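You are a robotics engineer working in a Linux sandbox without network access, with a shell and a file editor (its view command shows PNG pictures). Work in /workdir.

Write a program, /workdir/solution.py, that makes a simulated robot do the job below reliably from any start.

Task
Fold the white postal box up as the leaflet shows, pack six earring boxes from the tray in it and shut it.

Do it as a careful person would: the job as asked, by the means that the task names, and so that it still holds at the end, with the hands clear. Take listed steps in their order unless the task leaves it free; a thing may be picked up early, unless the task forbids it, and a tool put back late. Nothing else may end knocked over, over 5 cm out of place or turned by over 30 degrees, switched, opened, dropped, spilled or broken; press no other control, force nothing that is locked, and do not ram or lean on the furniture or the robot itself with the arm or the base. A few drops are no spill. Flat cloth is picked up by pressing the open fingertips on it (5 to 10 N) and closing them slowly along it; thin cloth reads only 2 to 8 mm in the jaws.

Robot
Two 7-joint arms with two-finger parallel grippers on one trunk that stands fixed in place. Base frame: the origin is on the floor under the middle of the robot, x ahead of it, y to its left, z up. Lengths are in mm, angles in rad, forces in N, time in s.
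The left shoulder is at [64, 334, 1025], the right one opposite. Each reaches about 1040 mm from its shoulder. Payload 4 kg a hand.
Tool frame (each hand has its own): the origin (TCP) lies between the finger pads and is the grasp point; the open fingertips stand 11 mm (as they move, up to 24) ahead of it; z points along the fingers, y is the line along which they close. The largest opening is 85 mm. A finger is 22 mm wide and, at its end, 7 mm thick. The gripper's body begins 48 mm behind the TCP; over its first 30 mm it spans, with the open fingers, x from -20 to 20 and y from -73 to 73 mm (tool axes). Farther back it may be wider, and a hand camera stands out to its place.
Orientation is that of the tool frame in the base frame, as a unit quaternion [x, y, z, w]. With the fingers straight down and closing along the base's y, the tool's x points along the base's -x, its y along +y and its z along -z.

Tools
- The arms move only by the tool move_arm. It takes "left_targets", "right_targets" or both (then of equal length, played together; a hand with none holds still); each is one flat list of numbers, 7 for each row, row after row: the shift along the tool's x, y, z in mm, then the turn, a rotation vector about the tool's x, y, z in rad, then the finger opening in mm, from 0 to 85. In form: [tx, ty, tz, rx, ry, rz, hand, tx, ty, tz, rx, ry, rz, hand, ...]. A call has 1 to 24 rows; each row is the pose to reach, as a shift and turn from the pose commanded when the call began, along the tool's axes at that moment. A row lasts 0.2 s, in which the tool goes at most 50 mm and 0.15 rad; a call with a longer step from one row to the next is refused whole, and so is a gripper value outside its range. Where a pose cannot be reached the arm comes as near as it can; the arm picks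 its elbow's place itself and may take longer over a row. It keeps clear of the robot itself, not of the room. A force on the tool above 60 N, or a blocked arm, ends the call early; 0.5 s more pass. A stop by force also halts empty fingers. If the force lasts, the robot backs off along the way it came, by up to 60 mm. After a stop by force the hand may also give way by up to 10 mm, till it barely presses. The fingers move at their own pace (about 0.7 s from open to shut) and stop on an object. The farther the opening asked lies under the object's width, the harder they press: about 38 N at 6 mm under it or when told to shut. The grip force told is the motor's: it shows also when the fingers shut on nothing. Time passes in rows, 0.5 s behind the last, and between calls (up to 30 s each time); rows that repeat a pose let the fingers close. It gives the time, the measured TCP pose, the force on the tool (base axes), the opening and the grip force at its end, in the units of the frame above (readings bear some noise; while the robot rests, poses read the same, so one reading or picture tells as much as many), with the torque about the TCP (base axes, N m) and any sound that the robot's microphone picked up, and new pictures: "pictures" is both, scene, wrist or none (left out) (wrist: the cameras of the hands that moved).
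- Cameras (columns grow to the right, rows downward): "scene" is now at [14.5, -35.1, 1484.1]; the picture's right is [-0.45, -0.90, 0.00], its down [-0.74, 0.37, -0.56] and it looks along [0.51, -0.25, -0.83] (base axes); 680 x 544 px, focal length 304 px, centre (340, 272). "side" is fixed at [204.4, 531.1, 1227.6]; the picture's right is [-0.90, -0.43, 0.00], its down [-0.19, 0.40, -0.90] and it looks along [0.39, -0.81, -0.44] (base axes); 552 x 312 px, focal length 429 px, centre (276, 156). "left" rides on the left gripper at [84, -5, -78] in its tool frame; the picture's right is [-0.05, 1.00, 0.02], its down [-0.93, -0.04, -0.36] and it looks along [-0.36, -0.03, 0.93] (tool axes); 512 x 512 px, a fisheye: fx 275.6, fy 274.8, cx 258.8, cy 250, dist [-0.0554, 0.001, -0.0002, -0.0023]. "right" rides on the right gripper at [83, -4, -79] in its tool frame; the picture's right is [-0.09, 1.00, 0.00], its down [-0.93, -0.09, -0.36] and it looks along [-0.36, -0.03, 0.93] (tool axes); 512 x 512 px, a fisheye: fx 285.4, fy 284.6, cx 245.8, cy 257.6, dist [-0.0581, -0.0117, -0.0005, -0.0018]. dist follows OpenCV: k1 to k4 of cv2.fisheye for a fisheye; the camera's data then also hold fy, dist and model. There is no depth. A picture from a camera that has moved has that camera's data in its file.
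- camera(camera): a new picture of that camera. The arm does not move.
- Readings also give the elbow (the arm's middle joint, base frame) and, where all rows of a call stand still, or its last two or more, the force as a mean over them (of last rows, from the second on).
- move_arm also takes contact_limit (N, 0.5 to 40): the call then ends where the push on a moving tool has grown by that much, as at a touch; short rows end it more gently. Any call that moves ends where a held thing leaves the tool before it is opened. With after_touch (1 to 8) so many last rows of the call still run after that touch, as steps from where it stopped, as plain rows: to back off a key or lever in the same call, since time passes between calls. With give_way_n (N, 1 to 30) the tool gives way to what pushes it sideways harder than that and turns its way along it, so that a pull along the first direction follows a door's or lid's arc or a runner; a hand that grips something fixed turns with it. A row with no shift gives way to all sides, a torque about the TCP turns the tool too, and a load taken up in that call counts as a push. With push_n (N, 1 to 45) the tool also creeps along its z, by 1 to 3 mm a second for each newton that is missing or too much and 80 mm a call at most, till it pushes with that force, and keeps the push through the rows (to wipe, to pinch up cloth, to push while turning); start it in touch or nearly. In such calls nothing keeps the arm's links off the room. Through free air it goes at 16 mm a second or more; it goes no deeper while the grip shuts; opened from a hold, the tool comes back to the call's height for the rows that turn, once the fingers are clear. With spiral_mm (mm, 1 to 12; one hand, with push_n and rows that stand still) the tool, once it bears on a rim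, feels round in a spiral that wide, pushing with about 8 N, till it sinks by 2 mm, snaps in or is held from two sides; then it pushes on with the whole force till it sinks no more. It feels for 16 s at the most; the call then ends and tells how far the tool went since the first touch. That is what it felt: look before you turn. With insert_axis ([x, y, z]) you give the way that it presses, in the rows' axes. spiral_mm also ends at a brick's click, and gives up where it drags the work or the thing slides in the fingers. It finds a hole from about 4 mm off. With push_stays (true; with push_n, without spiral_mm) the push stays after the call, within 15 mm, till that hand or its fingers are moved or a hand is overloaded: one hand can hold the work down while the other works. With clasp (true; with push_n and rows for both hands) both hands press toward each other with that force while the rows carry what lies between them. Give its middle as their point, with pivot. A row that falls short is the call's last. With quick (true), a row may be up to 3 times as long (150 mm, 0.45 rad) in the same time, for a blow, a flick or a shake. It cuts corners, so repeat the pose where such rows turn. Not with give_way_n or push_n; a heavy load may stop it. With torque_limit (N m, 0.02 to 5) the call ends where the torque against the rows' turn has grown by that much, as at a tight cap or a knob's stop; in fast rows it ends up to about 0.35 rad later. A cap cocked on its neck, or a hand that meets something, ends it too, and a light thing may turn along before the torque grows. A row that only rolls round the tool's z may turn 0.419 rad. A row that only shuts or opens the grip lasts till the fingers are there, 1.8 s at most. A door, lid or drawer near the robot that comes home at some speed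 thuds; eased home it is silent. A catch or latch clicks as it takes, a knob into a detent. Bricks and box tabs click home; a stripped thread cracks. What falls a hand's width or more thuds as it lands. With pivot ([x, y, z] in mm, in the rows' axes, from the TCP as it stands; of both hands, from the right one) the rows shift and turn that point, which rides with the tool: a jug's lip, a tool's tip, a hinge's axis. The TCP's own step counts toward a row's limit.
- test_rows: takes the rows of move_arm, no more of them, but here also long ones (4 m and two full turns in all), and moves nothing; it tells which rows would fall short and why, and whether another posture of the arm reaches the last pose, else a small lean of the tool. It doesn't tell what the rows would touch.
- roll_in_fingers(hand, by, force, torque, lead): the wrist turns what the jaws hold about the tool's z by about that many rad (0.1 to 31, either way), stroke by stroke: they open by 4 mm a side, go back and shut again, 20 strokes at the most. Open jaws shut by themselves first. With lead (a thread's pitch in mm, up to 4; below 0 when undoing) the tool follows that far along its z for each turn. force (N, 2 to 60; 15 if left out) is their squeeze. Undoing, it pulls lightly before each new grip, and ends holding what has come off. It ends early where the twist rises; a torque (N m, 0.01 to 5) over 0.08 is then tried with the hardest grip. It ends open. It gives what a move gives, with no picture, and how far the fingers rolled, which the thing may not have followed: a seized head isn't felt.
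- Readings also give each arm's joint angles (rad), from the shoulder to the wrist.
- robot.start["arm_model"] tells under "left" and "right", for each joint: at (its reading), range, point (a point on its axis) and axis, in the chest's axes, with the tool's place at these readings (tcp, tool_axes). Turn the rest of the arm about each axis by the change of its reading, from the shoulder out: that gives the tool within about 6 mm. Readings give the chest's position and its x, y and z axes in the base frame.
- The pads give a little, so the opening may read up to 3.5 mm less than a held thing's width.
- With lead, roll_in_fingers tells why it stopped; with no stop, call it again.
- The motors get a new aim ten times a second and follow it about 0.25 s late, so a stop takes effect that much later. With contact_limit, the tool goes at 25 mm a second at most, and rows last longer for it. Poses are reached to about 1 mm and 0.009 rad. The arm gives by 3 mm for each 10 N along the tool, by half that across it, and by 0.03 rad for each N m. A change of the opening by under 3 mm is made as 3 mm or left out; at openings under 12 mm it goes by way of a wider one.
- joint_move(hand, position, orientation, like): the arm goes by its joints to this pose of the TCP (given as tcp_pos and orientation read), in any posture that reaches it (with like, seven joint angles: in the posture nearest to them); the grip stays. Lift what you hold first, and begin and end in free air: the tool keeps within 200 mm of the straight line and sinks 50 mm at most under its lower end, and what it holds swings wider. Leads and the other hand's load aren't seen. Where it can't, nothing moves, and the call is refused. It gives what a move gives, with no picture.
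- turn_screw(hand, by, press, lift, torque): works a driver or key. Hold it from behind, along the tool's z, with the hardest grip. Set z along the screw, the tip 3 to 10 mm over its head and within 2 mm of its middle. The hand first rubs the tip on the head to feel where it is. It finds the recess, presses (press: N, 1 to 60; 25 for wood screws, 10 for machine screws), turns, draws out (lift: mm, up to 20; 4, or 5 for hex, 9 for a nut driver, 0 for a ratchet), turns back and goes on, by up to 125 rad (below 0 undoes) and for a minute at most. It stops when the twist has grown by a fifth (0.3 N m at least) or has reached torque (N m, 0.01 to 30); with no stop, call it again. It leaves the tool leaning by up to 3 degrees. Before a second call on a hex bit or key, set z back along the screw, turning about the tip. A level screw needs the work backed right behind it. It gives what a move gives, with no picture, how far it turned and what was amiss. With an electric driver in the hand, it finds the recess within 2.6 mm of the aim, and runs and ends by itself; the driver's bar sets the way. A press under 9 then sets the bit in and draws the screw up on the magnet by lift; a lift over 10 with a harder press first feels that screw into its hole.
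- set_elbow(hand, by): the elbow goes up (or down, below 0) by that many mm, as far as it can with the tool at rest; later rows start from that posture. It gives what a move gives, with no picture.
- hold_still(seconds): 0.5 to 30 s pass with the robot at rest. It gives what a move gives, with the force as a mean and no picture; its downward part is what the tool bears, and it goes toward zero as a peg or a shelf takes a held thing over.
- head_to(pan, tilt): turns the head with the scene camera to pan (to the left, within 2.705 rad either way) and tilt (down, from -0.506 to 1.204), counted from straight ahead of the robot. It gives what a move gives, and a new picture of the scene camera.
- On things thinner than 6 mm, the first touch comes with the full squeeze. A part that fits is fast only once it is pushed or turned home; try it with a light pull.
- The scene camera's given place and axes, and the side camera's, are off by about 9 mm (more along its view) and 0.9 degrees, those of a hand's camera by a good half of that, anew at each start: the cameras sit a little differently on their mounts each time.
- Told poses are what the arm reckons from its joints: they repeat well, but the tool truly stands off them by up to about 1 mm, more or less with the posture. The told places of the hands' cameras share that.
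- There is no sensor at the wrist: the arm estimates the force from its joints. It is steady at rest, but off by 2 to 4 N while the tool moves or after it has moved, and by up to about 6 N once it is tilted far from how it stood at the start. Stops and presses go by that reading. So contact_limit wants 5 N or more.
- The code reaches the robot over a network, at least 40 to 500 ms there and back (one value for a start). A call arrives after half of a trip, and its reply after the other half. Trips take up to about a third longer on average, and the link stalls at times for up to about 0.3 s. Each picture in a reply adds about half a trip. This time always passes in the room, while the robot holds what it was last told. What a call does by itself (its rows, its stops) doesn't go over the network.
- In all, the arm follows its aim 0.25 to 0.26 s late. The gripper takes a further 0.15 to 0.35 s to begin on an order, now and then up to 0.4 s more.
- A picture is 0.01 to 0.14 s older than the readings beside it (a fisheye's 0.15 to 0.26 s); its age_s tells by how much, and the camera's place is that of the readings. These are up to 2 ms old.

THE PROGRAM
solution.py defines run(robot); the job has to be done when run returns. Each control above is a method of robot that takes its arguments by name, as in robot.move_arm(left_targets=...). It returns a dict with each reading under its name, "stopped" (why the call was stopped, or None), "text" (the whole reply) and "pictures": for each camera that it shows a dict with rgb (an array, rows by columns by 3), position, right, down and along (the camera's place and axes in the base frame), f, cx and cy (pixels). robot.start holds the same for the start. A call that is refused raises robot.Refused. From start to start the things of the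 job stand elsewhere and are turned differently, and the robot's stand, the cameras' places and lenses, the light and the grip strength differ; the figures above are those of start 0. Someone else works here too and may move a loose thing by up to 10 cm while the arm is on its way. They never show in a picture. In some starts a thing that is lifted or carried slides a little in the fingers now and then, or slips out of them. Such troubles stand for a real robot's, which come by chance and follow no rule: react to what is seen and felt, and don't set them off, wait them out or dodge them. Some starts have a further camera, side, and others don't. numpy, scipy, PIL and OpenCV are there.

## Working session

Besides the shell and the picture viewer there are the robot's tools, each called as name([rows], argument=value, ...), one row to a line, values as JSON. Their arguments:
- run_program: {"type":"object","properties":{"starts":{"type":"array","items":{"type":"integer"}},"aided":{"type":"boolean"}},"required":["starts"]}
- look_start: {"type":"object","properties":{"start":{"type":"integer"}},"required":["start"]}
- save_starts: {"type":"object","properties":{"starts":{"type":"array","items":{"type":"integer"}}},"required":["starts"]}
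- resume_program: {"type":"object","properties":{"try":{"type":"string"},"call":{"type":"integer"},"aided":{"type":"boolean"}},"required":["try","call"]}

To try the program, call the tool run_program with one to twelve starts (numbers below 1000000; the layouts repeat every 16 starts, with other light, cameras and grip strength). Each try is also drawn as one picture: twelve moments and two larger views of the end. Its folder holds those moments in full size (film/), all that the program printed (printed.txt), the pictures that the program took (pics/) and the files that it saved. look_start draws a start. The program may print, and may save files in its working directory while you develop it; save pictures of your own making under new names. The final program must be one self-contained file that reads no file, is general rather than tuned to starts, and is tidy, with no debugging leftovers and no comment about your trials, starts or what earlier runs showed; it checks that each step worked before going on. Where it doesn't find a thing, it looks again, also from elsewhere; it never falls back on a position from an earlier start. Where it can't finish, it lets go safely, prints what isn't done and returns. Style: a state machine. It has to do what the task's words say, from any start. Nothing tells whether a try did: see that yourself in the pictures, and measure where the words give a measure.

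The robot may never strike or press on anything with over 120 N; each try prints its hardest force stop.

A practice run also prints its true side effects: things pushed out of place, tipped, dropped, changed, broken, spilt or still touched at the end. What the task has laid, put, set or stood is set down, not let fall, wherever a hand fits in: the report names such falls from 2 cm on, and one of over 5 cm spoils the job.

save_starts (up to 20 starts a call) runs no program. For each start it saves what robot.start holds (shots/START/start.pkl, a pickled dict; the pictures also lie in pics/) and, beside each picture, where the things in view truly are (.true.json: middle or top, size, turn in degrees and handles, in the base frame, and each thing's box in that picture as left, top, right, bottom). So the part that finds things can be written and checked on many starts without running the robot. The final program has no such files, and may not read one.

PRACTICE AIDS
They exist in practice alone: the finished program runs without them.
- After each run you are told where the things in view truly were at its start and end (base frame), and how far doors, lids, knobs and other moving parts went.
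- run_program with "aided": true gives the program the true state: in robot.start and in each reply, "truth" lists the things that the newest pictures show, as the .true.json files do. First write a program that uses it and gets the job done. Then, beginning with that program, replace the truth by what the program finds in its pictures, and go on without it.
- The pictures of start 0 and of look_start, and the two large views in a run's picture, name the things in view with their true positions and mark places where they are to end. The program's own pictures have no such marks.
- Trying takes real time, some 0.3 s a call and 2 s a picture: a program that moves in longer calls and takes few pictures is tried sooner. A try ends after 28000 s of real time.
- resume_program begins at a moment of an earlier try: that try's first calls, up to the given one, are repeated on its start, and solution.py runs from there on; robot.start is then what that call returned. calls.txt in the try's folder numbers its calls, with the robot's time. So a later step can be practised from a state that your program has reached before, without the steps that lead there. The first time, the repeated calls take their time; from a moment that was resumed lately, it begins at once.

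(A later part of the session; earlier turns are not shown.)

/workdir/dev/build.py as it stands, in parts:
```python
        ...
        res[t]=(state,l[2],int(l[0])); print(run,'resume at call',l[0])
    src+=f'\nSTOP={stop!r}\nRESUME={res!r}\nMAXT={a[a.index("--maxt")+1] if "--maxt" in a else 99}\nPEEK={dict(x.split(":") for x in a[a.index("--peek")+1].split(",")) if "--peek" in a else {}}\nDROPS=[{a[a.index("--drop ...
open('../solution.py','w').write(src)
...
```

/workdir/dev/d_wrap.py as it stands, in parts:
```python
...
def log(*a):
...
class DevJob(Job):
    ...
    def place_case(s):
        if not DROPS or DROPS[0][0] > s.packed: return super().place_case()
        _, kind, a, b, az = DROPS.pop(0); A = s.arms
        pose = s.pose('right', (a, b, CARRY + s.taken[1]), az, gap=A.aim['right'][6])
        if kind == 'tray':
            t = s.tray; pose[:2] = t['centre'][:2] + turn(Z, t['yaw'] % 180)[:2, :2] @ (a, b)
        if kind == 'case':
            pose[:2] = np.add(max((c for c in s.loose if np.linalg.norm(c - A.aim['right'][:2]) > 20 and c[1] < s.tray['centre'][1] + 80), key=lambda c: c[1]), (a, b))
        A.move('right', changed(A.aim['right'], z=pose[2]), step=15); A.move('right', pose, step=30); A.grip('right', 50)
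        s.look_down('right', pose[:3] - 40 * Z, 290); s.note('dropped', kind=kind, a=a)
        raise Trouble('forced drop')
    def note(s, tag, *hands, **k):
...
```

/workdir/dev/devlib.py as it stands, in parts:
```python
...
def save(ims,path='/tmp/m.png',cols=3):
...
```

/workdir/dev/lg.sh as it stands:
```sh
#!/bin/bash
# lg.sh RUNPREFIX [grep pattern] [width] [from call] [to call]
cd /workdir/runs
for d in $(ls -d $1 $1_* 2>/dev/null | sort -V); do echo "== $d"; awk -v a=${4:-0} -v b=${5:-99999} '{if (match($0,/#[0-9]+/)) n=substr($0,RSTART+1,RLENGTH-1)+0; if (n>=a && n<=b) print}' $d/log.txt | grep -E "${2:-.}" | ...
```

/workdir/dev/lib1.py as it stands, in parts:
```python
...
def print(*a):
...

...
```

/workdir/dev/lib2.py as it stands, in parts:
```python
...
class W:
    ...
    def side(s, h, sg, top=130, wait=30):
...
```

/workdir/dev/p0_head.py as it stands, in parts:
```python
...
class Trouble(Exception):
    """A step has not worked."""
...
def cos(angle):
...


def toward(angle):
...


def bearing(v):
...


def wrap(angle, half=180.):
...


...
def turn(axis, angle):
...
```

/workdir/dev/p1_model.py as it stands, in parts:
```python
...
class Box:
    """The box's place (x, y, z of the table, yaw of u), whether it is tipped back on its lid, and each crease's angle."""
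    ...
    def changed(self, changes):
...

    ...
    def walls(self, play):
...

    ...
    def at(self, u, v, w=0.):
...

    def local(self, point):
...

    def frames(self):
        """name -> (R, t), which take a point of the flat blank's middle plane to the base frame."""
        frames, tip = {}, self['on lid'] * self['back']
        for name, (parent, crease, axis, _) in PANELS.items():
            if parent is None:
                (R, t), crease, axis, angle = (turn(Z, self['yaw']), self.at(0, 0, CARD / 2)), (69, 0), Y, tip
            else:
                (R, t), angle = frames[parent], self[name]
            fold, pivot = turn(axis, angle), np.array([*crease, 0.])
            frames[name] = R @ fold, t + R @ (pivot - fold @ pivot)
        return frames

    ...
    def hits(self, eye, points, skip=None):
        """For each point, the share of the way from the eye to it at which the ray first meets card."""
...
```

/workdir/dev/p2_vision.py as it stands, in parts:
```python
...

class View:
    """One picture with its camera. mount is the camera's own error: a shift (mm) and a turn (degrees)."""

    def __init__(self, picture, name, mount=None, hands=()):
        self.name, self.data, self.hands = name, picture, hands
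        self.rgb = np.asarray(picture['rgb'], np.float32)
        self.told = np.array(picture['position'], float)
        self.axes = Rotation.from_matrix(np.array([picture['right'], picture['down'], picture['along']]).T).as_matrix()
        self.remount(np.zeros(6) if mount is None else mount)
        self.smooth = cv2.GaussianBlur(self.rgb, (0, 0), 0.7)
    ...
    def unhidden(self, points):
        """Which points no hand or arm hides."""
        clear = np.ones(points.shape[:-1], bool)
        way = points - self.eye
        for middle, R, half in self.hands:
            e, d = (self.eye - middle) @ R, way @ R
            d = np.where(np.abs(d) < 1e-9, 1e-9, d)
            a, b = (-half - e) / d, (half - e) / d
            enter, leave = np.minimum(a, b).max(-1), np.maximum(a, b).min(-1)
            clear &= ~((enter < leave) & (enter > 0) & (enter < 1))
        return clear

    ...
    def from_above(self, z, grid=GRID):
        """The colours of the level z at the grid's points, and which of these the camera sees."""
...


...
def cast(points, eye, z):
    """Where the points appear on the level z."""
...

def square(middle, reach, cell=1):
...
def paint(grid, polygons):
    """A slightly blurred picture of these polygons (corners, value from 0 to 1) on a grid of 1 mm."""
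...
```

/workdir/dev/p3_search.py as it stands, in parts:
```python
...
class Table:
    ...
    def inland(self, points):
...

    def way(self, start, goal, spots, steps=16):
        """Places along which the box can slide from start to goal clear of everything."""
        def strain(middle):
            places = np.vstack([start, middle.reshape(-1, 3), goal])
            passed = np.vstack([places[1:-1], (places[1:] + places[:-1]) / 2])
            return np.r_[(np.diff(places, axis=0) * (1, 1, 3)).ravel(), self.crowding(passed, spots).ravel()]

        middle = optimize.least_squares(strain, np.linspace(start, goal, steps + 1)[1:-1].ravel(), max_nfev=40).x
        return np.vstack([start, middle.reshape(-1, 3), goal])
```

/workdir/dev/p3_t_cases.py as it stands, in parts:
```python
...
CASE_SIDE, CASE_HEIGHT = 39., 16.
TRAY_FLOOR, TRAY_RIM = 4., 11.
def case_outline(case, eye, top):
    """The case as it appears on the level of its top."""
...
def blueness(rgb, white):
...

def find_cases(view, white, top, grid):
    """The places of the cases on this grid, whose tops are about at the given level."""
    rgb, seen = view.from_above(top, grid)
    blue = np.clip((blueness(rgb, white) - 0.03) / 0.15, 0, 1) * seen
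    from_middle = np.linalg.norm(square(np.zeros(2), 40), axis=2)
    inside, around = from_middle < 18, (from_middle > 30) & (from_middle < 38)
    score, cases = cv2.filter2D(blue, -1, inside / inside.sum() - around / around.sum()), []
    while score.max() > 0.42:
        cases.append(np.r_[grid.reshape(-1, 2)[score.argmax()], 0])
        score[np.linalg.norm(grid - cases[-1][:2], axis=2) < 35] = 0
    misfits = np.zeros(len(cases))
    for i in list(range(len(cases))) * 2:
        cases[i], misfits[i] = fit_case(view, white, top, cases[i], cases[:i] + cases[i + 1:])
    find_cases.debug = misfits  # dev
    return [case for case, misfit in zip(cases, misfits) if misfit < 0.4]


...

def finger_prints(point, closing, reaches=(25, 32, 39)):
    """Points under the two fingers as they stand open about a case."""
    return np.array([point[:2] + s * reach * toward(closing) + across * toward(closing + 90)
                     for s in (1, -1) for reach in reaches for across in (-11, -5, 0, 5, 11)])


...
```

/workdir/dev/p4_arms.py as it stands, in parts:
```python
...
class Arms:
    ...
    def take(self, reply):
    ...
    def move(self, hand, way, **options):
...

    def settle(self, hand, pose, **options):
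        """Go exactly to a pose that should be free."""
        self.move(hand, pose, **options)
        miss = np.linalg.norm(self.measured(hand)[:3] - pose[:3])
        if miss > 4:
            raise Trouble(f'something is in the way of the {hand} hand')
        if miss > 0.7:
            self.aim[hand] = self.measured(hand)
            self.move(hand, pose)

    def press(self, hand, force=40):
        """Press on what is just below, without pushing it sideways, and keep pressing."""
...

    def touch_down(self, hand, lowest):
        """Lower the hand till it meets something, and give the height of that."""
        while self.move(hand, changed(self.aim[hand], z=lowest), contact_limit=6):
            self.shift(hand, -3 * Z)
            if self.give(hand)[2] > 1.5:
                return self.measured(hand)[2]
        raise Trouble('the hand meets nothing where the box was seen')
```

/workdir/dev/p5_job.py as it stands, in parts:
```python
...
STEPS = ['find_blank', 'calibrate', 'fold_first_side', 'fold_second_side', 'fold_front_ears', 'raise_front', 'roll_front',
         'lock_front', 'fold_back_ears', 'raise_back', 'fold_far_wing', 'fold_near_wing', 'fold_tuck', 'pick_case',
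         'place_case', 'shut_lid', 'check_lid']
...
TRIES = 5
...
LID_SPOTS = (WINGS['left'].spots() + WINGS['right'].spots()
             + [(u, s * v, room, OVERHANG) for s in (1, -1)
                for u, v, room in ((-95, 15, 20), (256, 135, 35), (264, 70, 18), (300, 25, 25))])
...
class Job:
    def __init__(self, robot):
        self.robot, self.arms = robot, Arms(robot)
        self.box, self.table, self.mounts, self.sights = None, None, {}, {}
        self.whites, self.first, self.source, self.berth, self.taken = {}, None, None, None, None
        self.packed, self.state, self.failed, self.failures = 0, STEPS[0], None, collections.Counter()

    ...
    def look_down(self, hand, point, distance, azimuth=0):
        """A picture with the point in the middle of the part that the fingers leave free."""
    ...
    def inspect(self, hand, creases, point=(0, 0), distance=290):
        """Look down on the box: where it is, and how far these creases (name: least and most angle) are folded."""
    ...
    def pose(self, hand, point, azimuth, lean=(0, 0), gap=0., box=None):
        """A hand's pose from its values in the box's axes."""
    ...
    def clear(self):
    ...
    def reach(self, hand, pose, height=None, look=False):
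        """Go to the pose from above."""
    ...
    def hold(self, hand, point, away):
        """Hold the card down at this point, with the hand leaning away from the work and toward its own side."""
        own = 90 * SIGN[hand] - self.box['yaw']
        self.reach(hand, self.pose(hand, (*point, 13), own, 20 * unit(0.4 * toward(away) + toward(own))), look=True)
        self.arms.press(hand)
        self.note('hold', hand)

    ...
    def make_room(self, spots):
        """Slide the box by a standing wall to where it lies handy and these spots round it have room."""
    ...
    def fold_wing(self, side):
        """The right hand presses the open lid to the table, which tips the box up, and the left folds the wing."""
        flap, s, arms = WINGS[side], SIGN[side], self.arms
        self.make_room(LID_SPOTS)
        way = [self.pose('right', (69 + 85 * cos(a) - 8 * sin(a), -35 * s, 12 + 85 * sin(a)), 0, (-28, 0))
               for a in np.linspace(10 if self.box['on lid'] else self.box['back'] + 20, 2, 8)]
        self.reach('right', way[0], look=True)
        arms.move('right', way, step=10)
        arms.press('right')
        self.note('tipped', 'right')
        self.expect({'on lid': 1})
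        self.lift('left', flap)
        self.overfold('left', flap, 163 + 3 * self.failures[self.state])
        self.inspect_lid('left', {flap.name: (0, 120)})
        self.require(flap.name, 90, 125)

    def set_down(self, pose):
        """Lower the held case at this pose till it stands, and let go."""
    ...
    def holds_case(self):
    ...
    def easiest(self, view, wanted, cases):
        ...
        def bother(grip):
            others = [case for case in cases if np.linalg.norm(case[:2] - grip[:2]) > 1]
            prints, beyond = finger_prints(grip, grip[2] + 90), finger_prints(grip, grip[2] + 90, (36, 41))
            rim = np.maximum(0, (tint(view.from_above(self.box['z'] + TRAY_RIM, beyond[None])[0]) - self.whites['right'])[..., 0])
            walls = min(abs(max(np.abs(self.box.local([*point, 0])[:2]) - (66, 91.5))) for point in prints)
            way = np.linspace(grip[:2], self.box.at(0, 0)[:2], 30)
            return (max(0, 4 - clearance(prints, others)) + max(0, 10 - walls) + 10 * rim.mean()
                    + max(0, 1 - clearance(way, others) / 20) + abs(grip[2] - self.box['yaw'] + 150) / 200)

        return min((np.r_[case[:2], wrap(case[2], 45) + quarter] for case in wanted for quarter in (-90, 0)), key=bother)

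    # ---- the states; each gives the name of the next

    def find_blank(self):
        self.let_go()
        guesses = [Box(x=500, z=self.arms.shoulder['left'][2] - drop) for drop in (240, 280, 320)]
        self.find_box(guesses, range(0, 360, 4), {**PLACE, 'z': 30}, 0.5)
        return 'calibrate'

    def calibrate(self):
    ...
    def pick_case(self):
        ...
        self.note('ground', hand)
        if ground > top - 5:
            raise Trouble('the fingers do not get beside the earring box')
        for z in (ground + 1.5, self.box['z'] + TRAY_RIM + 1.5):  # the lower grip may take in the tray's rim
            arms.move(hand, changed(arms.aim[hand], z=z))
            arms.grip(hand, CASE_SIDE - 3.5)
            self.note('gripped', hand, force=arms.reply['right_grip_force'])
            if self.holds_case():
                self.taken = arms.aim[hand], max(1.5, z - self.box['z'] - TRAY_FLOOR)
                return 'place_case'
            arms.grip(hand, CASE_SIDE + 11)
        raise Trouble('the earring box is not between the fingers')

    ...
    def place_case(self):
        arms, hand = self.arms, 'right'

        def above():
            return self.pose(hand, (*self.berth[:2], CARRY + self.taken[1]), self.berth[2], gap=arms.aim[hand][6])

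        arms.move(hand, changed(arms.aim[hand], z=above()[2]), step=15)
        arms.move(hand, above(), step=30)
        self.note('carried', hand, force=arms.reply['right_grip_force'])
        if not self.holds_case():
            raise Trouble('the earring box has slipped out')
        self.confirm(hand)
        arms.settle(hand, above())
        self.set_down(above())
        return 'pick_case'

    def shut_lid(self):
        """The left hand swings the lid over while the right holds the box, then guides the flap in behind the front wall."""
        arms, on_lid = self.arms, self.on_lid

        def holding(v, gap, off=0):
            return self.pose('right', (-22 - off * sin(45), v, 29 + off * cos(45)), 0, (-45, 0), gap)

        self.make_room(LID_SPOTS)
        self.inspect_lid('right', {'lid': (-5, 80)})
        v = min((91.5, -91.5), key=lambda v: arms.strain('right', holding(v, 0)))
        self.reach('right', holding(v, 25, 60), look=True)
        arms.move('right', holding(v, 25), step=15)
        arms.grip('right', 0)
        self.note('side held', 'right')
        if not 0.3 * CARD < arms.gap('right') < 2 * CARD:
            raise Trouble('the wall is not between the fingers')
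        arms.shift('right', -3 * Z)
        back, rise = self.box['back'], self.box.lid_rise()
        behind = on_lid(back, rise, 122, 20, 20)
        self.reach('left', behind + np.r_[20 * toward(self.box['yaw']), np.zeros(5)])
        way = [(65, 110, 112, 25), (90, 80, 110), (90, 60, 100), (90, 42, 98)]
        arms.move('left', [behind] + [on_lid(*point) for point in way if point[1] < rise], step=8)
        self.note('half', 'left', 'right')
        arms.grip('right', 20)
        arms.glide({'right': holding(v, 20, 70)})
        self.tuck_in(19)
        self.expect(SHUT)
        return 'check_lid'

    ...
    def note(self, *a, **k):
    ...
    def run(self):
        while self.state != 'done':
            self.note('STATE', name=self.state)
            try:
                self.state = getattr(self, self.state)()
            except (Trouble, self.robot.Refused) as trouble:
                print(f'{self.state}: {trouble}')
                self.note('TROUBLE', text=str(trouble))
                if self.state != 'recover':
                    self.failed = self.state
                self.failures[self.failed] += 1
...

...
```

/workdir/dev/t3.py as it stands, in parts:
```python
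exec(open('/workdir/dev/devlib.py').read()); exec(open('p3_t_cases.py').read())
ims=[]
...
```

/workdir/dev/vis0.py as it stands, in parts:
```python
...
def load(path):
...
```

```bash
cd /workdir/runs && cat > /workdir/dev/reach.txt <<'E'
import glob,re,collections,sys
for d in sorted(sum((glob.glob(a+'_*') for a in sys.argv[1:]),[])):
    st='';out=[];side=[]
    for l in open(d+'/log.txt'):
        m=re.search(r'STATE name=(\w+)',l)
        if m: st=m[1]
        m=re.search(r' side side=(\w+) hand=(\w+)',l)
        if m: side.append(m[1][0]+m[2][0].upper())
        if 'out of reach' in l:
            out.append(st+':'+re.search(r"(\w)\w+ hand out",l)[1]+':'+','.join(x[-12:]+'-'+y for x,y in re.findall(r'\(rows? [\d, to]+: ([^;]*); short by (\d+)',l)))
    print(d[:3],d[9:],' '.join(side),*out,end=' | ')
E
python3 /workdir/dev/reach.txt 051 052 057 072 075
```

```text
051 0 lL rR | 051 10 lL rL | 051 11 lL rR | 051 12 lR rL | 051 13 rL lL | 051 15 rR lL | 051 2 lL rR | 051 6 rR lL | 051 9 lL rR | 052 12 lR rR | 052 17 lL rR | 052 20 rL lL | 052 21 lL rR | 052 23 lL rR pick_case:r:he shoulder)-12 | 052 30  calibrate:r:he shoulder)-19 calibrate:r:he shoulder)-20 calibrate:r:he shoulder)-20 calibrate:r:he shoulder)-20 calibrate:r:he shoulder)-19 | 052 35 rL lL | 052 40 lL rR | 057 1 lL rR | 057 112 lL rR | 057 127 rR lR | 057 142 lL rL | 057 23 lL rR | 057 30 lL rL | 072 127 rR lL check_lid:l:he other arm-7 | 072 200 lL rR | 072 201 lL lL lL lL lL | 072 202 lL rL | 072 203 lL rR | 072 204 lR rR | 072 205 rL lL | 072 206 lL rL | 072 210 lL rR | 072 211 rL lL | 075 201 lL rR | 075 207 rR lL | 075 208 lL rR | 075 209 lL rR | 075 212 rL lL | 075 213 lL rR | 075 214 rR lL | 075 215 lL rR | 075 216 lL rR | 075 217 lL rR | 075 218 lL rL | 075 219 lL rR | 
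```

```bash
cd /tmp && cat > fk.py <<'E'
import pickle, numpy as np
from scipy.spatial.transform import Rotation as Ro
np.set_printoptions(suppress=True,precision=0,linewidth=200)
S=pickle.load(open('/workdir/shots/0/start.pkl','rb'))
def fk(h,q):
    m=S['arm_model'][h]; P=np.array(m['point']+[m['tcp']],float); A=np.array(m['axis'],float)
    for i in range(7):
        R=Ro.from_rotvec(A[i]*(q[i]-m['at'][i])).as_matrix()
        P[i+1:]=(P[i+1:]-P[i])@R.T+P[i]; A[i+1:]=A[i+1:]@R.T
    return P[[1,3,5,7]]+S['chest position']
if __name__=='__main__':
    print(fk('left',[0.8,1,0.7,1.5,-1.1,1.1,-1.2]).ravel())
    print(fk('right',[0.1,0.9,-1.3,1.8,0.9,1.2,1.4]).ravel())
    print(fk('left',[0.7,0.2,1.1,1.8,-0.2,1.3,-0.6]).ravel())
    print(fk('right',[0.4,0.1,0.6,1.8,-0.1,1.3,-0.8]).ravel())
E
python3 fk.py; grep -rl set_elbow /workdir/runs/*/solution.py | head
```

```text
[  64.  334. 1025.  313.   79. 1249.  560.  108. 1055.  529.    8.  764.]
[  61. -336. 1025.  385. -308. 1291.  347.  -13. 1187.  336.   -9.  878.]
[  64.  334. 1025.  134.  279. 1436.  405.  403. 1337.  395.  394. 1028.]
[  62. -335. 1025.  105. -318. 1443.  398. -376. 1346.  389. -361. 1037.]
```

```bash
cd /workdir/dev && mkdir -p ../v1 && cp p?_*.py d_wrap.py ../v1/ && python3 - <<'E'
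def rep(f,a,b):
    s=open(f).read(); assert s.count(a)==1,(f,a,s.count(a)); open(f,'w').write(s.replace(a,b))

# elbow
rep('p4_arms.py','''    def settle(self, hand, pose, **options):''','''    def raise_elbow(self, hand):
        with contextlib.suppress(self.robot.Refused):
            self.take(self.robot.set_elbow(hand=hand, by=150))

    def settle(self, hand, pose, **options):''')
rep('p5_job.py','''        self.arms.press(hand)
        self.note('hold', hand)''','''        self.note('elbow', hand, at=np.array(self.arms.reply[hand + '_elbow']))
        self.arms.raise_elbow(hand)  # out of the other arm's way
        self.note('elbow', hand, at=np.array(self.arms.reply[hand + '_elbow']), q=np.array(self.arms.reply[hand + '_joint angles']))
        self.arms.press(hand)
        self.note('hold', hand)''')

# rays through a block
rep('p2_vision.py','''class View:
''','''def crossing(eye, points, middle, R, half):
    """The shares of the way from the eye to each point at which the ray enters and leaves a block."""
    e, d = (eye - middle) @ R, (points - eye) @ R
    d = np.where(np.abs(d) < 1e-9, 1e-9, d)
    a, b = (-half - e) / d, (half - e) / d
    return np.minimum(a, b).max(-1), np.maximum(a, b).min(-1)


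class View:
''')
rep('p2_vision.py','''        way = points - self.eye
        for middle, R, half in self.hands:
            e, d = (self.eye - middle) @ R, way @ R
            d = np.where(np.abs(d) < 1e-9, 1e-9, d)
            a, b = (-half - e) / d, (half - e) / d
            enter, leave = np.minimum(a, b).max(-1), np.maximum(a, b).min(-1)
''','''        for solid in self.hands:
            enter, leave = crossing(self.eye, points, *solid)
''')
rep('p3_t_cases.py','''def find_cases(view, white, top, grid):
    """The places of the cases on this grid, whose tops are about at the given level."""
    rgb, seen = view.from_above(top, grid)
    blue = np.clip((blueness(rgb, white) - 0.03) / 0.15, 0, 1) * seen
''','''def blue_map(view, white, top, grid, others=()):
    """How surely each point of the grid shows a case, and which points are seen and clear of these other cases."""
    rgb, seen = view.from_above(top, grid)
    seen &= paint(grid, [(case_outline(other, view.eye, top), 1) for other in others]) < 0.02
    return np.clip((blueness(rgb, white) - 0.03) / 0.15, 0, 1) * seen, seen


def find_cases(view, white, top, grid):
    """The places of the cases on this grid, whose tops are about at the given level."""
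    blue, _ = blue_map(view, white, top, grid)
''')
rep('p3_t_cases.py','''def finger_prints(''','''def fit_fallen(views, white, box, point, others):
    """The middle and the axes of a case that lies near the point in any way, and how far the pictures differ from that."""
    top, grid = box['z'] + TRAY_FLOOR + CASE_HEIGHT, square(point, 64)
    points = np.dstack([grid, np.full(grid.shape[:2], top)])[::2, ::2]
    rays = []
    for view in views:
        blue, seen = (image[::2, ::2] for image in blue_map(view, white, top, grid, others))
        rays.append((np.tile(view.eye, (seen.sum(), 1)), points[seen], blue[seen], box.hits(view.eye, points[seen])))
    eyes, points, blue, card = map(np.concatenate, zip(*rays))
    half = np.array([CASE_SIDE, CASE_SIDE, CASE_HEIGHT]) / 2

    def misfit(pose):
        R = turn([*pose[3:5], 0], 1.) @ turn(Z, pose[5])
        enter, leave = crossing(eyes, points, pose[:3], R, half)
        shown = np.clip(0.5 + 40 * (leave - enter), 0, 1) * (enter < card)
        sunk = max(0, box['z'] - pose[2] + np.abs(R[2]) @ half)
        return ((shown - blue) ** 2).sum() / (blue @ blue + 1) + 0.01 * sunk

    return None, None, 0, misfit


def finger_prints(''')

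rep('p5_job.py','''        self.packed, self.state''','''        self.others, self.fallen = [], None
        self.packed, self.state''')
rep('p5_job.py','''                self.taken = arms.aim[hand], max(''','''                self.others = others
                self.taken = arms.aim[hand], max(''')
rep('p5_job.py','''            raise Trouble('the earring box has slipped out')
''','''            self.fallen = (self.taken[0] + above())[:2] / 2
            raise Trouble('the earring box has slipped out')
''')
rep('p5_job.py','''    def shut_lid(self):''','''    def fetch_fallen(self):
        """Find the case that has slipped out; unless it lies flat and free, take it up and lay it on the table."""
        arms, hand, white, top = self.arms, 'right', self.whites['right'], self.box['z'] + TRAY_FLOOR + CASE_HEIGHT
        grid = square(self.fallen, 220)
        view = self.inspect(hand, {}, self.box.local([*self.fallen, 0])[:2], 330)
        blue, _ = blue_map(view, white, top, grid, self.others)
        point = grid.reshape(-1, 2)[cv2.GaussianBlur(blue * (self.table.inland(grid) > 0), (0, 0), 12).argmax()]
        views = [self.look_down(hand, np.r_[point + off, top], 240) for off in ((-130, 0), (0, -140), (50, 0), (0, 140))]
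        self.note('fallen', point=point)
        with open('fallen.pkl', 'ab') as f: pickle.dump((self.robot.n, white, self.box.values, point, self.others), f)  # dev
        self.fallen = None
        return 'pick_case'

    def shut_lid(self):''')
rep('p5_job.py','''                self.make_room(LID_SPOTS)
            return 'pick_case'
''','''                self.make_room(LID_SPOTS)
            return 'fetch_fallen' if self.fallen is not None and self.failures[self.failed] < TRIES - 1 else 'pick_case'
''')
rep('p5_job.py',"if self.state != 'recover':","if self.state in STEPS:")
rep('d_wrap.py','''        s.look_down('right', pose[:3] - 40 * Z, 290); s.note('dropped', kind=kind, a=a)
''','''        s.note('dropped', kind=kind, a=a); s.fallen = (s.taken[0][:2] + s.box.at(*s.berth[:2])[:2]) / 2; s.failures.clear()
''')
E
./build.py --resume 075_start216 pick_case --stop shut_lid --maxt 6 --drops "(4,'box',-20,-45,170),(4,'box',-76,20,-90)"; python3 - <<'E'
exec(open('/workdir/dev/devlib.py').read())
V=views('077_start216')
for d in V:
    c=[t for t in d['truth'] or [] if t['name']=='earring box' and t['tilt']>3]
    if c: print(c[0]); break
E
```

```text
075_start216 resume at call 340
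{'name': 'earring box', 'centre': [434.0, -146.0, 753.0], 'size': [39.0, 39.0, 16.0], 'yaw': -3.0, 'tilt': 90, 'foot_top_z': [734.0, 773.0]}
```

resume_program(try="075_start216", call=340, aided=true)

```text
start 216: the program ran to its end; ended at 1073 s after 187 calls; force stops 0; side effects: none; picture: runs/081_start216/film.png
truly, at the start (base frame, mm): white postal box middle [513.0, -67.0, 735.0], turned -105.0 degrees; earring box middle [539.0, -295.0, 746.0], turned -64.0 degrees; white postal box inside top [515.0, -67.0, 737.0], turned -105.0 degrees; earring box middle [672.0, -381.0, 746.0], turned -88.0 degrees; earring box middle [608.0, -366.0, 746.0], turned 10.0 degrees; earring box middle [599.0, -297.0, 746.0], turned 29.0 degrees; earring box middle [692.0, -311.0, 746.0], turned -168.0 degrees; earring box middle [540.0, -363.0, 746.0], turned 76.0 degrees; white postal box inner wall middle [387.0, -34.0, 735.0], turned to 0.0 degrees (shut 90.0, open 0.0); white postal box wall top middle [407.0, -39.0, 735.0], turned to -0.0 degrees (shut 90.0, open 0.0); white postal box left front ear middle [456.0, 62.0, 735.0], turned to 0.0 degrees (shut 90.0, open 0.0); white postal box front wall middle [428.0, -45.0, 735.0], turned to -0.0 degrees (shut 90.0, open 0.0); white postal box left side middle [541.0, 40.0, 735.0], turned to 0.0 degrees (shut 90.0, open 0.0); white postal box right front ear middle [400.0, -151.0, 735.0], turned to 0.0 degrees (shut 90.0, open 0.0); tray middle [604.0, -342.0, 739.0], turned -100.0 degrees; white postal box right side middle [486.0, -174.0, 735.0], turned to 0.0 degrees (shut 90.0, open 0.0)
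truly, at the end (base frame, mm): white postal box middle [451.0, -58.0, 735.0], turned -1.0 degrees; earring box middle [400.0, -29.0, 745.0], turned 179.0 degrees; white postal box inside top [451.0, -56.0, 737.0], turned -1.0 degrees; earring box middle [500.0, -31.0, 745.0], turned 0.0 degrees; earring box middle [399.0, -75.0, 745.0], turned 0.0 degrees; earring box middle [499.0, -76.0, 745.0], turned -1.0 degrees; earring box middle [493.0, -80.0, 761.0], turned 168.0 degrees; earring box middle [693.0, -310.0, 746.0], turned -168.0 degrees; white postal box wall top middle [450.0, -124.0, 772.0], turned to 88.3 degrees (shut 90.0, open 0.0); white postal box right front ear middle [519.0, -125.0, 754.0], turned to 89.4 degrees (shut 90.0, open 0.0); white postal box front wall middle [450.0, -127.0, 754.0], turned to 89.2 degrees (shut 90.0, open 0.0); white postal box inner wall middle [450.0, -120.0, 754.0], turned to 90.5 degrees (shut 90.0, open 0.0); grooved roller middle [442.0, 354.0, 762.0], turned -95.0 degrees; tray middle [604.0, -342.0, 739.0], turned -100.0 degrees; plain roller middle [513.0, 356.0, 762.0], turned -95.0 degrees; white postal box right side middle [543.0, -59.0, 754.0], turned to 88.8 degrees (shut 90.0, open 0.0)
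truly, parts that move: white postal box inner wall turns from 90 (shut) to 0 (open) degrees: 0 at the start, 0 to 90.6 on the way, 90.5 at the end; white postal box wall top turns from 90 (shut) to 0 (open) degrees: -0 at the start, -0 to 88.4 on the way, 88.3 at the end; white postal box left front ear turns from 90 (shut) to 0 (open) degrees: 0 at the start, 0 to 0 on the way, 0 at the end; white postal box front wall turns from 90 (shut) to 0 (open) degrees: -0 at the start, -0 to 89.2 on the way, 89.2 at the end; white postal box left side turns from 90 (shut) to 0 (open) degrees: 0 at the start, 0 to 90.3 on the way, 90.3 at the end; white postal box right front ear turns from 90 (shut) to 0 (open) degrees: 0 at the start, 0 to 89.4 on the way, 89.4 at the end; white postal box right side turns from 90 (shut) to 0 (open) degrees: 0 at the start, 0 to 88.9 on the way, 88.8 at the end; white postal box lid flap turns from 90 (shut) to 0 (open) degrees: 53.6 at the start, 53.6 to 53.6 on the way, 53.6 at the end
place_case: forced drop
fetch_fallen: the box is not as expected
fetch_fallen: the box is not as expected
fetch_fallen: the box is not as expected
pick_case: the earring box has moved
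fetch_fallen: the box is not as expected
fetch_fallen: the box is not as expected
```

```bash
cd /workdir/dev && ./lg.sh 081 'inspect|found|odd|dropped' 200 470 | head -8; python3 - <<'E'
def rep(f,a,b):
    s=open(f).read(); assert s.count(a)==1,(f,a,s.count(a)); open(f,'w').write(s.replace(a,b))
rep('p3_t_cases.py','''    return None, None, 0, misfit
''','''    bounds = [*(point[:, None] + (-40, 40)), box['z'] + np.array([6, 52]), (-90, 90), (-90, 90), (0, 110)]
    found = optimize.differential_evolution(misfit, bounds, 'randtobest1bin', maxiter=80, seed=0, polish=False)
    return found.x[:3], axes(found.x), found.fun
''')
rep('p3_t_cases.py','''    def misfit(pose):
        R = turn([*pose[3:5], 0], 1.) @ turn(Z, pose[5])
''','''    def axes(pose):
        return turn([*pose[3:5], 0], 1.) @ turn(Z, pose[5])

    def misfit(pose):
        R = axes(pose)
''')
rep('p3_t_cases.py','square(point, 64)','square(point, 72)')
rep('p4_arms.py','''    def touch_down(self, hand, lowest):
        """Lower the hand till it meets something, and give the height of that."""
''','''    def lower(self, hand, lowest):
        """Lower the hand till it meets something or is that low, and give its height."""
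''')
rep('p4_arms.py','''        raise Trouble('the hand meets nothing where the box was seen')
''','''        return lowest

    def touch_down(self, hand, lowest):
        height = self.lower(hand, lowest)
        if height <= lowest:
            raise Trouble('the hand meets nothing where the box was seen')
        return height
''')
rep('p5_job.py','''        view = self.inspect(hand, {}, self.box.local([*self.fallen, 0])[:2], 330)
        blue, _ = blue_map(view, white, top, grid, self.others)
''','''        blue, _ = blue_map(self.look_down(hand, np.r_[self.fallen, top], 300), white, top, grid, self.others)
''')
rep('p5_job.py','''        self.note('fallen', point=point)
''','')
rep('p5_job.py','''        self.fallen = None
        return 'pick_case'
''','''        middle, R, misfit = fit_fallen(views, white, self.box, point, self.others)
        self.note('fallen', point=self.box.local([*point, top]), middle=self.box.local(middle), tilt=math.degrees(math.acos(R[2, 2])), misfit=misfit)
        if misfit > 0.6:
            raise Trouble('the fallen earring box is not in sight')
        if middle[2] > top - 4 or R[2, 2] < cos(12):
            grip = self.grip_on(middle, R)
            self.reach(hand, np.r_[grip[:2], middle[2] + 32, grip[2], 0, 0, CASE_SIDE + 13])
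            arms.move(hand, changed(arms.aim[hand], z=arms.lower(hand, middle[2] - 7) + 1.5))
            arms.grip(hand, CASE_SIDE - 3.5)
            self.note('gripped', hand, force=arms.reply['right_grip_force'])
            if not self.holds_case():
                raise Trouble('the fallen earring box is not between the fingers')
            tilt = 15 + wrap(bearing([R[2, 2], R[:2, 2] @ toward(grip[2])]) - 15, 90)
            self.source = self.table.bare_spot(self.box)
            self.taken = np.r_[self.source, top, 90, 0, -np.clip(tilt, -20, 50), arms.aim[hand][6]], 30
            self.note('lay', tilt=tilt, at=self.source)
            arms.move(hand, changed(arms.aim[hand], z=self.clear()), step=10)
            self.set_down(self.taken[0])
        self.fallen = None
        return 'pick_case'
''')
rep('p5_job.py','''            walls = min(abs(max(np.abs(self.box.local([*point, 0])[:2]) - (66, 91.5))) for point in prints)
''','')
rep('p5_job.py','''max(0, 10 - walls) + 10''','''max(0, 10 - self.box.from_walls(prints)) + 10''')
rep('p1_model.py','''    def frames(self):''','''    def from_walls(self, points):
        """How far the points (x, y) stay from the walls."""
        return min(abs(max(np.abs(self.local([*point, 0])[:2]) - (66, 91.5))) for point in points)

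    def frames(self):''')
rep('p5_job.py','''    # ---- the states; each''','''    def grip_on(self, middle, R):
        """The place and azimuth at which the fingers get round a case that lies in any way."""
        def bother(grip):
            closing = np.r_[toward(grip[2] + 90), 0]
            return (max(0, 7 - self.box.from_walls(finger_prints(grip, grip[2] + 90, (26, 34))))
                    + 20 * abs(closing @ R[:, 2]) + np.linalg.norm(grip[:2] - middle[:2]) / 4)

        azimuths = [wrap(bearing(axis) - 45, 90) - 45 for axis in R.T[:2]]
        return min((np.r_[middle[:2] + off * toward(azimuth), azimuth] for azimuth in azimuths for off in range(-9, 10)), key=bother)

    # ---- the states; each''')
rep('p3_search.py','''    def way(self, start''','''    def bare_spot(self, box):
        """A point near the box, away from its lid, with room all round it."""
        def worth(point):
            room = min(self.room(point[None])[0], self.inland(point), box.from_walls([point]) - 20, 60)
            return room - np.linalg.norm(point - box.at(-150, 0)[:2]) / 20

        return max((box.at(u, v)[:2] for u in range(-250, 1, 10) for v in range(-200, 201, 10) if u < -90 or abs(v) > 110), key=worth)

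    def way(self, start''')
E
grep -n "" ../runs/081_start216/states.txt | cut -c1-30 | tr '\n' ' '; ./build.py --resume 081_start216 place_case 4 --stop shut_lid --maxt 9 --drops "(4,'box',-20,-45,170),(4,'box',-76,20,-90),(4,'box',-10,25,-60),(4,'box',-58,50,-90),(4,'box',6,48,-120)"
```

```text
== 081_start216
#478 dropped kind=box a=-20 ERR -0.8,0.3,0.9
#483 found share=0.73 ERR -0.8,0.3,0.9
 #486 odd [([-21, -42, 28], 0)]
#486 inspect shares=[0.18, 0.21] angles={} ERR -0.1,-0.5,0.9
 at [('fetch_fallen', 1540), ('inspect', 953)]
#490 found share=0.76 ERR -0.1,-0.5,0.9
 #493 odd [([-21, -42, 28], 0)]
1:340 pick_case 800495db990000 2:361 place_case 800495009d000 3:373 pick_case 800495e99c0000 4:389 place_case 800495039d000 5:401 pick_case 800495ec9c0000 6:417 place_case 800495039d000 7:429 pick_case 800495ec9c0000 8:446 place_case 800495069d000 9:458 pick_case 800495ef9c0000 10:475 place_case 800495fc9c00 11:478 recover 800495929d00000 12:483 fetch_fallen 800495379d 13:486 recover 800495329d00000 14:490 fetch_fallen 800495379d 15:493 recover 800495329d00000 16:497 fetch_fallen 800495379d 17:500 recover 800495329d00000 18:504 pick_case 800495349d000 19:512 recover 800495419d00000 20:517 fetch_fallen 800495469d 21:520 recover 800495419d00000 22:524 fetch_fallen 800495469d 081_start216 resume at call 475
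```

resume_program(try="081_start216", call=475, aided=true)

```text
start 216: the program ran to its end; ended at 1017 s after 23 calls; force stops 0; side effects: none; picture: runs/082_start216/film.png
truly, at the start (base frame, mm): white postal box middle [513.0, -67.0, 735.0], turned -105.0 degrees; earring box middle [539.0, -295.0, 746.0], turned -64.0 degrees; white postal box inside top [515.0, -67.0, 737.0], turned -105.0 degrees; earring box middle [672.0, -381.0, 746.0], turned -88.0 degrees; earring box middle [608.0, -366.0, 746.0], turned 10.0 degrees; earring box middle [599.0, -297.0, 746.0], turned 29.0 degrees; earring box middle [692.0, -311.0, 746.0], turned -168.0 degrees; earring box middle [540.0, -363.0, 746.0], turned 76.0 degrees; white postal box inner wall middle [387.0, -34.0, 735.0], turned to 0.0 degrees (shut 90.0, open 0.0); white postal box wall top middle [407.0, -39.0, 735.0], turned to -0.0 degrees (shut 90.0, open 0.0); white postal box left front ear middle [456.0, 62.0, 735.0], turned to 0.0 degrees (shut 90.0, open 0.0); white postal box front wall middle [428.0, -45.0, 735.0], turned to -0.0 degrees (shut 90.0, open 0.0); white postal box left side middle [541.0, 40.0, 735.0], turned to 0.0 degrees (shut 90.0, open 0.0); white postal box right front ear middle [400.0, -151.0, 735.0], turned to 0.0 degrees (shut 90.0, open 0.0); tray middle [604.0, -342.0, 739.0], turned -100.0 degrees; white postal box right side middle [486.0, -174.0, 735.0], turned to 0.0 degrees (shut 90.0, open 0.0)
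truly, at the end (base frame, mm): white postal box middle [451.0, -58.0, 735.0], turned -1.0 degrees; earring box middle [400.0, -29.0, 745.0], turned 179.0 degrees; white postal box inside top [451.0, -56.0, 737.0], turned -1.0 degrees; earring box middle [500.0, -31.0, 745.0], turned 0.0 degrees; earring box middle [399.0, -75.0, 745.0], turned 0.0 degrees; earring box middle [499.0, -76.0, 745.0], turned -1.0 degrees; earring box middle [493.0, -80.0, 761.0], turned 168.0 degrees; earring box middle [693.0, -310.0, 746.0], turned -168.0 degrees; white postal box lid flap middle [453.0, 129.0, 863.0], turned to 53.6 degrees (shut 90.0, open 0.0); white postal box lid middle [452.0, 85.0, 804.0], turned to 4.2 degrees (shut 90.0, open 0.0); white postal box left lid wing middle [367.0, 78.0, 816.0], turned to 95.7 degrees (shut 90.0, open 0.0); white postal box right lid wing middle [538.0, 77.0, 816.0], turned to 95.1 degrees (shut 90.0, open 0.0); white postal box back wall middle [452.0, 25.0, 747.0], turned to 40.3 degrees (shut 90.0, open 0.0); white postal box left back ear middle [381.0, 4.0, 753.0], turned to 102.5 degrees (shut 90.0, open 0.0); white postal box right back ear middle [522.0, 6.0, 754.0], turned to 93.9 degrees (shut 90.0, open 0.0); white postal box left side middle [359.0, -57.0, 754.0], turned to 90.3 degrees (shut 90.0, open 0.0)
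truly, parts that move: white postal box inner wall turns from 90 (shut) to 0 (open) degrees: 0 at the start, 0 to 90.6 on the way, 90.5 at the end; white postal box wall top turns from 90 (shut) to 0 (open) degrees: -0 at the start, -0 to 88.4 on the way, 88.3 at the end; white postal box left front ear turns from 90 (shut) to 0 (open) degrees: 0 at the start, 0 to 0 on the way, 0 at the end; white postal box front wall turns from 90 (shut) to 0 (open) degrees: -0 at the start, -0 to 89.2 on the way, 89.2 at the end; white postal box left side turns from 90 (shut) to 0 (open) degrees: 0 at the start, 0 to 90.3 on the way, 90.3 at the end; white postal box right front ear turns from 90 (shut) to 0 (open) degrees: 0 at the start, 0 to 89.4 on the way, 89.4 at the end; white postal box right side turns from 90 (shut) to 0 (open) degrees: 0 at the start, 0 to 88.9 on the way, 88.8 at the end; white postal box lid flap turns from 90 (shut) to 0 (open) degrees: 53.6 at the start, 53.6 to 53.6 on the way, 53.6 at the end
place_case: forced drop
```

```bash
cd /workdir/dev && ./lg.sh 082 'odd|dropped|fallen p|lay|TROUBLE|FAIL|gripped|down|note' 200 | awk '{k=$0; sub(/^ *#[0-9]+/,"",k); if (k!=p) print; p=k}' | head -60
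```

```text
== 082_start216
#478 dropped kind=box a=-20 ERR -0.8,0.3,0.9 || {top=88.3 rs=88.8 inner=90.5 front=89.2 rbe=93.9 back=40.3 ls=90.3}
#478 TROUBLE text=forced drop ERR -0.8,0.3,0.9
 #486 odd [([-21, -42, 28], 0)]
FAIL RuntimeError: The map-like callable must be of the form f(func, iterable), returning a sequence of numbers the same length as 'iterable' [('fetch_fallen', 1576), ('fit_fallen', 628), ('wrapper', 
```

```bash
cat > /workdir/dev/tf.py <<'E'
"""tf.py RUN... [-p] : refit the fallen cases"""
import sys
sys.path=[p for p in sys.path if not p.endswith('/dev')]
exec(open('/workdir/dev/devlib.py').read())
def samples(run):
    V=views(run)
    with open(f'/workdir/runs/{run}/fallen.pkl','rb') as f:
        while True:
            try: n,white,box,point,others=pickle.load(f)
            except EOFError: return
            D=[d for d in V if d['n']<=n][-5:]
            T=[t for d in D for t in d['truth'] if t['name']=='earring box']
            t=max(T,key=lambda t:min([np.linalg.norm(np.array(t['centre'])-[*o[:2],box['z']+11]) for o in others]+[999]))
            yield n,D,white,Box(**box),point,others,t
if __name__=='__main__':
  ims=[]
  for run in [a for a in sys.argv[1:] if a[0]!='-']:
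    run,*only=run.split(':')
    for n,D,white,box,point,others,t in samples(run):
        if only and str(n) not in only: continue
        W=[d['view'] for d in D[1:]]
        t0=time.time(); m,R,f=fit_fallen(W,white,box,point,others)
        print(run,n,'true',box.local(t['centre']).round(),t['tilt'],'pt err',(point-t['centre'][:2]).round(),'err',(m-t['centre']).round(1),'tilt',round(math.degrees(math.acos(abs(R[2,2])))),'yaw err',round(wrap(bearing(min(R.T[:2],key=lambda a:abs(a[2])))-t['yaw'],45)),'misfit',round(f,2),f'{time.time()-t0:.0f}s')
        top=box['z']+20; g=square(point,72)
        for v in W:
            rgb,_=v.from_above(top,g); b,s=blue_map(v,white,top,g,others)
            im=np.hstack([np.clip(rgb*1.5,0,255),np.dstack([b*255,b*255,np.where(s,b*255,120)])]).astype(np.uint8)
            im=cv2.resize(im,None,fx=1.25,fy=1.25)
            c=np.array([m+R@(np.array([19.5,19.5,8])*(i,j,k)) for i in(1,-1) for j in(1,-1) for k in(1,-1)])
            h=cv2.convexHull(((cast(c,v.eye,top)-g[0,0])[:,::-1]*1.25).astype(np.int32))
            cv2.polylines(im,[h+(180,0)],True,(255,0,0)); ims.append(im)
  save(ims,cols=4)
E
cd /tmp && python3 /workdir/dev/tf.py 082_start216 2>&1 | grep -v "^ *\^\|~" | head -20
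```

```text
Traceback (most recent call last):
TypeError: fit_fallen.<locals>.misfit() takes 1 positional argument but 15 were given

The above exception was the direct cause of the following exception:

Traceback (most recent call last):
  File "/workdir/dev/tf.py", line 22, in <module>
    t0=time.time(); m,R,f=fit_fallen(W,white,box,point,others)
  File "<string>", line 85, in fit_fallen
```

```bash
cd /workdir/dev && sed -i "s/misfit, bounds, 'randtobest1bin'/misfit, bounds, strategy='randtobest1bin'/" p3_t_cases.py && cd /tmp && python3 /workdir/dev/tf.py 082_start216 2>&1 | tail -3
```

```text
082_start216 498 true [-21. -42.  28.] 0 pt err [-22.   6.] err [0.7 0.9 2.9] tilt 6 yaw err -1 misfit 0.07 6s
```

View /tmp/m.png

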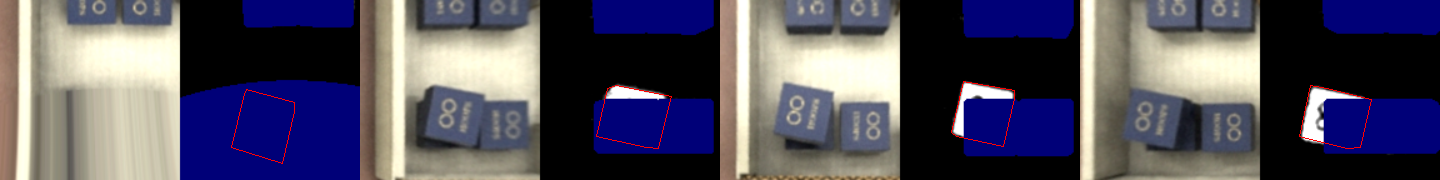

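```bash
cd /workdir/dev && python3 - <<'E'
def rep(f,a,b):
    s=open(f).read(); assert s.count(a)==1,(f,a,s.count(a)); open(f,'w').write(s.replace(a,b))
rep('p5_job.py','''        views = [self.look_down(hand, np.r_[point + off, top], 240) for off in ((-130, 0), (0, -140), (50, 0), (0, 140))]
''','''        views = [self.look_down(hand, np.r_[point + off * toward(azimuth + 90), top], 240, azimuth)
                 for azimuth in (45, -45) for off in (130, -130)]
''')
E
./build.py --resume 081_start216 place_case 4 --stop shut_lid --maxt 12 --drops "(4,'box',-20,-45,170),(4,'box',-76,20,-90),(4,'box',-10,25,-60),(4,'box',-58,50,-90),(4,'box',6,48,-120),(4,'box',-68,-30,-125)"
```

```text
081_start216 resume at call 475
```

resume_program(try="081_start216", call=475, aided=true)

```text
start 216: the program ran to its end; ended at 1681 s after 396 calls; force stops 0; side effects: none; picture: runs/083_start216/film.png
truly, at the start (base frame, mm): white postal box middle [513.0, -67.0, 735.0], turned -105.0 degrees; earring box middle [539.0, -295.0, 746.0], turned -64.0 degrees; white postal box inside top [515.0, -67.0, 737.0], turned -105.0 degrees; earring box middle [672.0, -381.0, 746.0], turned -88.0 degrees; earring box middle [608.0, -366.0, 746.0], turned 10.0 degrees; earring box middle [599.0, -297.0, 746.0], turned 29.0 degrees; earring box middle [692.0, -311.0, 746.0], turned -168.0 degrees; earring box middle [540.0, -363.0, 746.0], turned 76.0 degrees; white postal box inner wall middle [387.0, -34.0, 735.0], turned to 0.0 degrees (shut 90.0, open 0.0); white postal box wall top middle [407.0, -39.0, 735.0], turned to -0.0 degrees (shut 90.0, open 0.0); white postal box left front ear middle [456.0, 62.0, 735.0], turned to 0.0 degrees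 (shut 90.0, open 0.0); white postal box front wall middle [428.0, -45.0, 735.0], turned to -0.0 degrees (shut 90.0, open 0.0); white postal box left side middle [541.0, 40.0, 735.0], turned to 0.0 degrees (shut 90.0, open 0.0); white postal box right front ear middle [400.0, -151.0, 735.0], turned to 0.0 degrees (shut 90.0, open 0.0); tray middle [604.0, -342.0, 739.0], turned -100.0 degrees; white postal box right side middle [486.0, -174.0, 735.0], turned to 0.0 degrees (shut 90.0, open 0.0)
truly, at the end (base frame, mm): white postal box middle [451.0, -58.0, 735.0], turned -1.0 degrees; earring box middle [399.0, -29.0, 745.0], turned 179.0 degrees; white postal box inside top [451.0, -56.0, 737.0], turned -1.0 degrees; earring box middle [500.0, -31.0, 745.0], turned 0.0 degrees; earring box middle [394.0, -71.0, 745.0], turned 2.0 degrees; earring box middle [499.0, -75.0, 745.0], turned -1.0 degrees; earring box middle [450.0, -214.0, 753.0], turned 90.0 degrees; earring box middle [693.0, -310.0, 746.0], turned -168.0 degrees; white postal box wall top middle [450.0, -124.0, 772.0], turned to 88.3 degrees (shut 90.0, open 0.0); white postal box front wall middle [450.0, -127.0, 754.0], turned to 89.2 degrees (shut 90.0, open 0.0); white postal box inner wall middle [450.0, -120.0, 754.0], turned to 90.6 degrees (shut 90.0, open 0.0); white postal box left side middle [359.0, -57.0, 754.0], turned to 90.3 degrees (shut 90.0, open 0.0); white postal box right side middle [543.0, -59.0, 754.0], turned to 88.8 degrees (shut 90.0, open 0.0); tray middle [604.0, -342.0, 739.0], turned -100.0 degrees; white postal box left back ear middle [381.0, 4.0, 753.0], turned to 102.5 degrees (shut 90.0, open 0.0); white postal box back wall middle [452.0, 25.0, 747.0], turned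 to 40.3 degrees (shut 90.0, open 0.0)
truly, parts that move: white postal box inner wall turns from 90 (shut) to 0 (open) degrees: 0 at the start, 0 to 90.6 on the way, 90.6 at the end; white postal box wall top turns from 90 (shut) to 0 (open) degrees: -0 at the start, -0 to 88.3 on the way, 88.3 at the end; white postal box left front ear turns from 90 (shut) to 0 (open) degrees: 0 at the start, 0 to 89.5 on the way, 89.5 at the end; white postal box front wall turns from 90 (shut) to 0 (open) degrees: -0 at the start, -0 to 89.2 on the way, 89.2 at the end; white postal box left side turns from 90 (shut) to 0 (open) degrees: 0 at the start, 0 to 90.3 on the way, 90.3 at the end; white postal box right front ear turns from 90 (shut) to 0 (open) degrees: 0 at the start, 0 to 89.4 on the way, 89.4 at the end; white postal box right side turns from 90 (shut) to 0 (open) degrees: 0 at the start, 0 to 88.8 on the way, 88.8 at the end; white postal box lid flap turns from 90 (shut) to 0 (open) degrees: 53.6 at the start, 53.6 to 53.6 on the way, 53.6 at the end
place_case: forced drop
place_case: forced drop
place_case: forced drop
fetch_fallen: the fallen earring box is not between the fingers
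fetch_fallen: the fallen earring box is not between the fingers
fetch_fallen: the fallen earring box is not between the fingers
pick_case: the fingers do not get beside the earring box
fetch_fallen: the fallen earring box is not between the fingers
fetch_fallen: the fallen earring box is not between the fingers
place_case: forced drop
pick_case: the earring box has moved
pick_case: the earring box has moved
pick_case: the earring box has moved
```

```bash
cd /workdir/dev && cat > fl.sh <<'E'
#!/bin/bash
/workdir/dev/lg.sh $1 'odd|dropped|fallen p|lay|TROUBLE|FAIL|note|count' 200 | grep -v 'forced drop' | sed -E 's/ ERR.*//; s/count inside=.*/count/' | awk '{k=$0; sub(/^ *#[0-9]+/,"",k); if (k!=p) print; p=k}' | head -${2:-60}
E
chmod +x fl.sh; ./fl.sh 083
```

```text
== 083_start216
#478 dropped kind=box a=-20
 #486 odd [([-20, -42, 28], 0)]
#498 fallen point=[-14.8 -20.3 20 ] middle=[-20.1 -43.2 27.7] tilt=4.8 misfit=0.06
#503 lay tilt=-3.6 at=[450.7 -208.5]
#514 count
#529 dropped kind=box a=-76
 #537 odd [([-80, 21, 20], 90)]
#549 fallen point=[-77.9 23.7 20 ] middle=[-75 20.6 20.3] tilt=76.6 misfit=0.21
#554 lay tilt=103.4 at=[450.6 -208.3]
#566 count
#582 dropped kind=box a=-10
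 #591 odd [([-8, 21, 23], 27)]
#603 fallen point=[-6.3 13.3 20 ] middle=[-6.4 21.4 22.7] tilt=24 misfit=0.10
#610 TROUBLE text=the fallen earring box is not between the fingers
 #619 odd [([-5, 20, 23], 25)]
#631 fallen point=[-3.2 12.5 20 ] middle=[-4.1 20.6 22.6] tilt=25 misfit=0.14
#638 TROUBLE text=the fallen earring box is not between the fingers
 #647 odd [([-3, 20, 22], 24)]
#659 fallen point=[-2.2 12.4 20 ] middle=[-2.4 19.9 22.3] tilt=23.4 misfit=0.15
#665 TROUBLE text=the fallen earring box is not between the fingers
 #674 odd [([0, 18, 22], 23)]
#674 count
 #679 odd [([-0, 16, 22], 23)]
#682 TROUBLE text=the fingers do not get beside the earring box
 #690 odd [([0, 18, 22], 23)]
#702 fallen point=[0.8 11.4 20 ] middle=[0.7 18.2 21.7] tilt=22.6 misfit=0.15
#709 TROUBLE text=the fallen earring box is not between the fingers
 #718 odd [([1, 16, 22], 23)]
#730 fallen point=[2.8 11.3 20 ] middle=[1.9 17 21.8] tilt=23.1 misfit=0.15
#737 TROUBLE text=the fallen earring box is not between the fingers
 #746 odd [([2, 15, 21], 24)]
#758 fallen point=[3.7 11.1 20 ] middle=[3 15.7 20.9] tilt=22.2 misfit=0.15
#765 lay tilt=20 at=[450.3 -208.4]
#778 count
#795 dropped kind=box a=-58
 #803 odd [([-50, 51, 23], 90)]
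#815 fallen point=[-47.2 58.4 20 ] middle=[-43.1 52.1 26.1] tilt=64.5 misfit=0.23
#822 lay tilt=-64.5 at=[450.3 -208.4]
 #833 odd [([-156, 0, 20], 90)]
#833 count
 #836 odd [([-157, -2, 20], 90)]
#840 TROUBLE text=the earring box has moved
 #848 odd [([-156, 1, 20], 90)]
#848 count
 #851 odd [([-157, -2, 20], 90)]
#856 TROUBLE text=the earring box has moved
 #864 odd [([-156, 1, 20], 90)]
#864 count
 #867 odd [([-156, -2, 20], 90)]
#871 TROUBLE text=the earring box has moved
```

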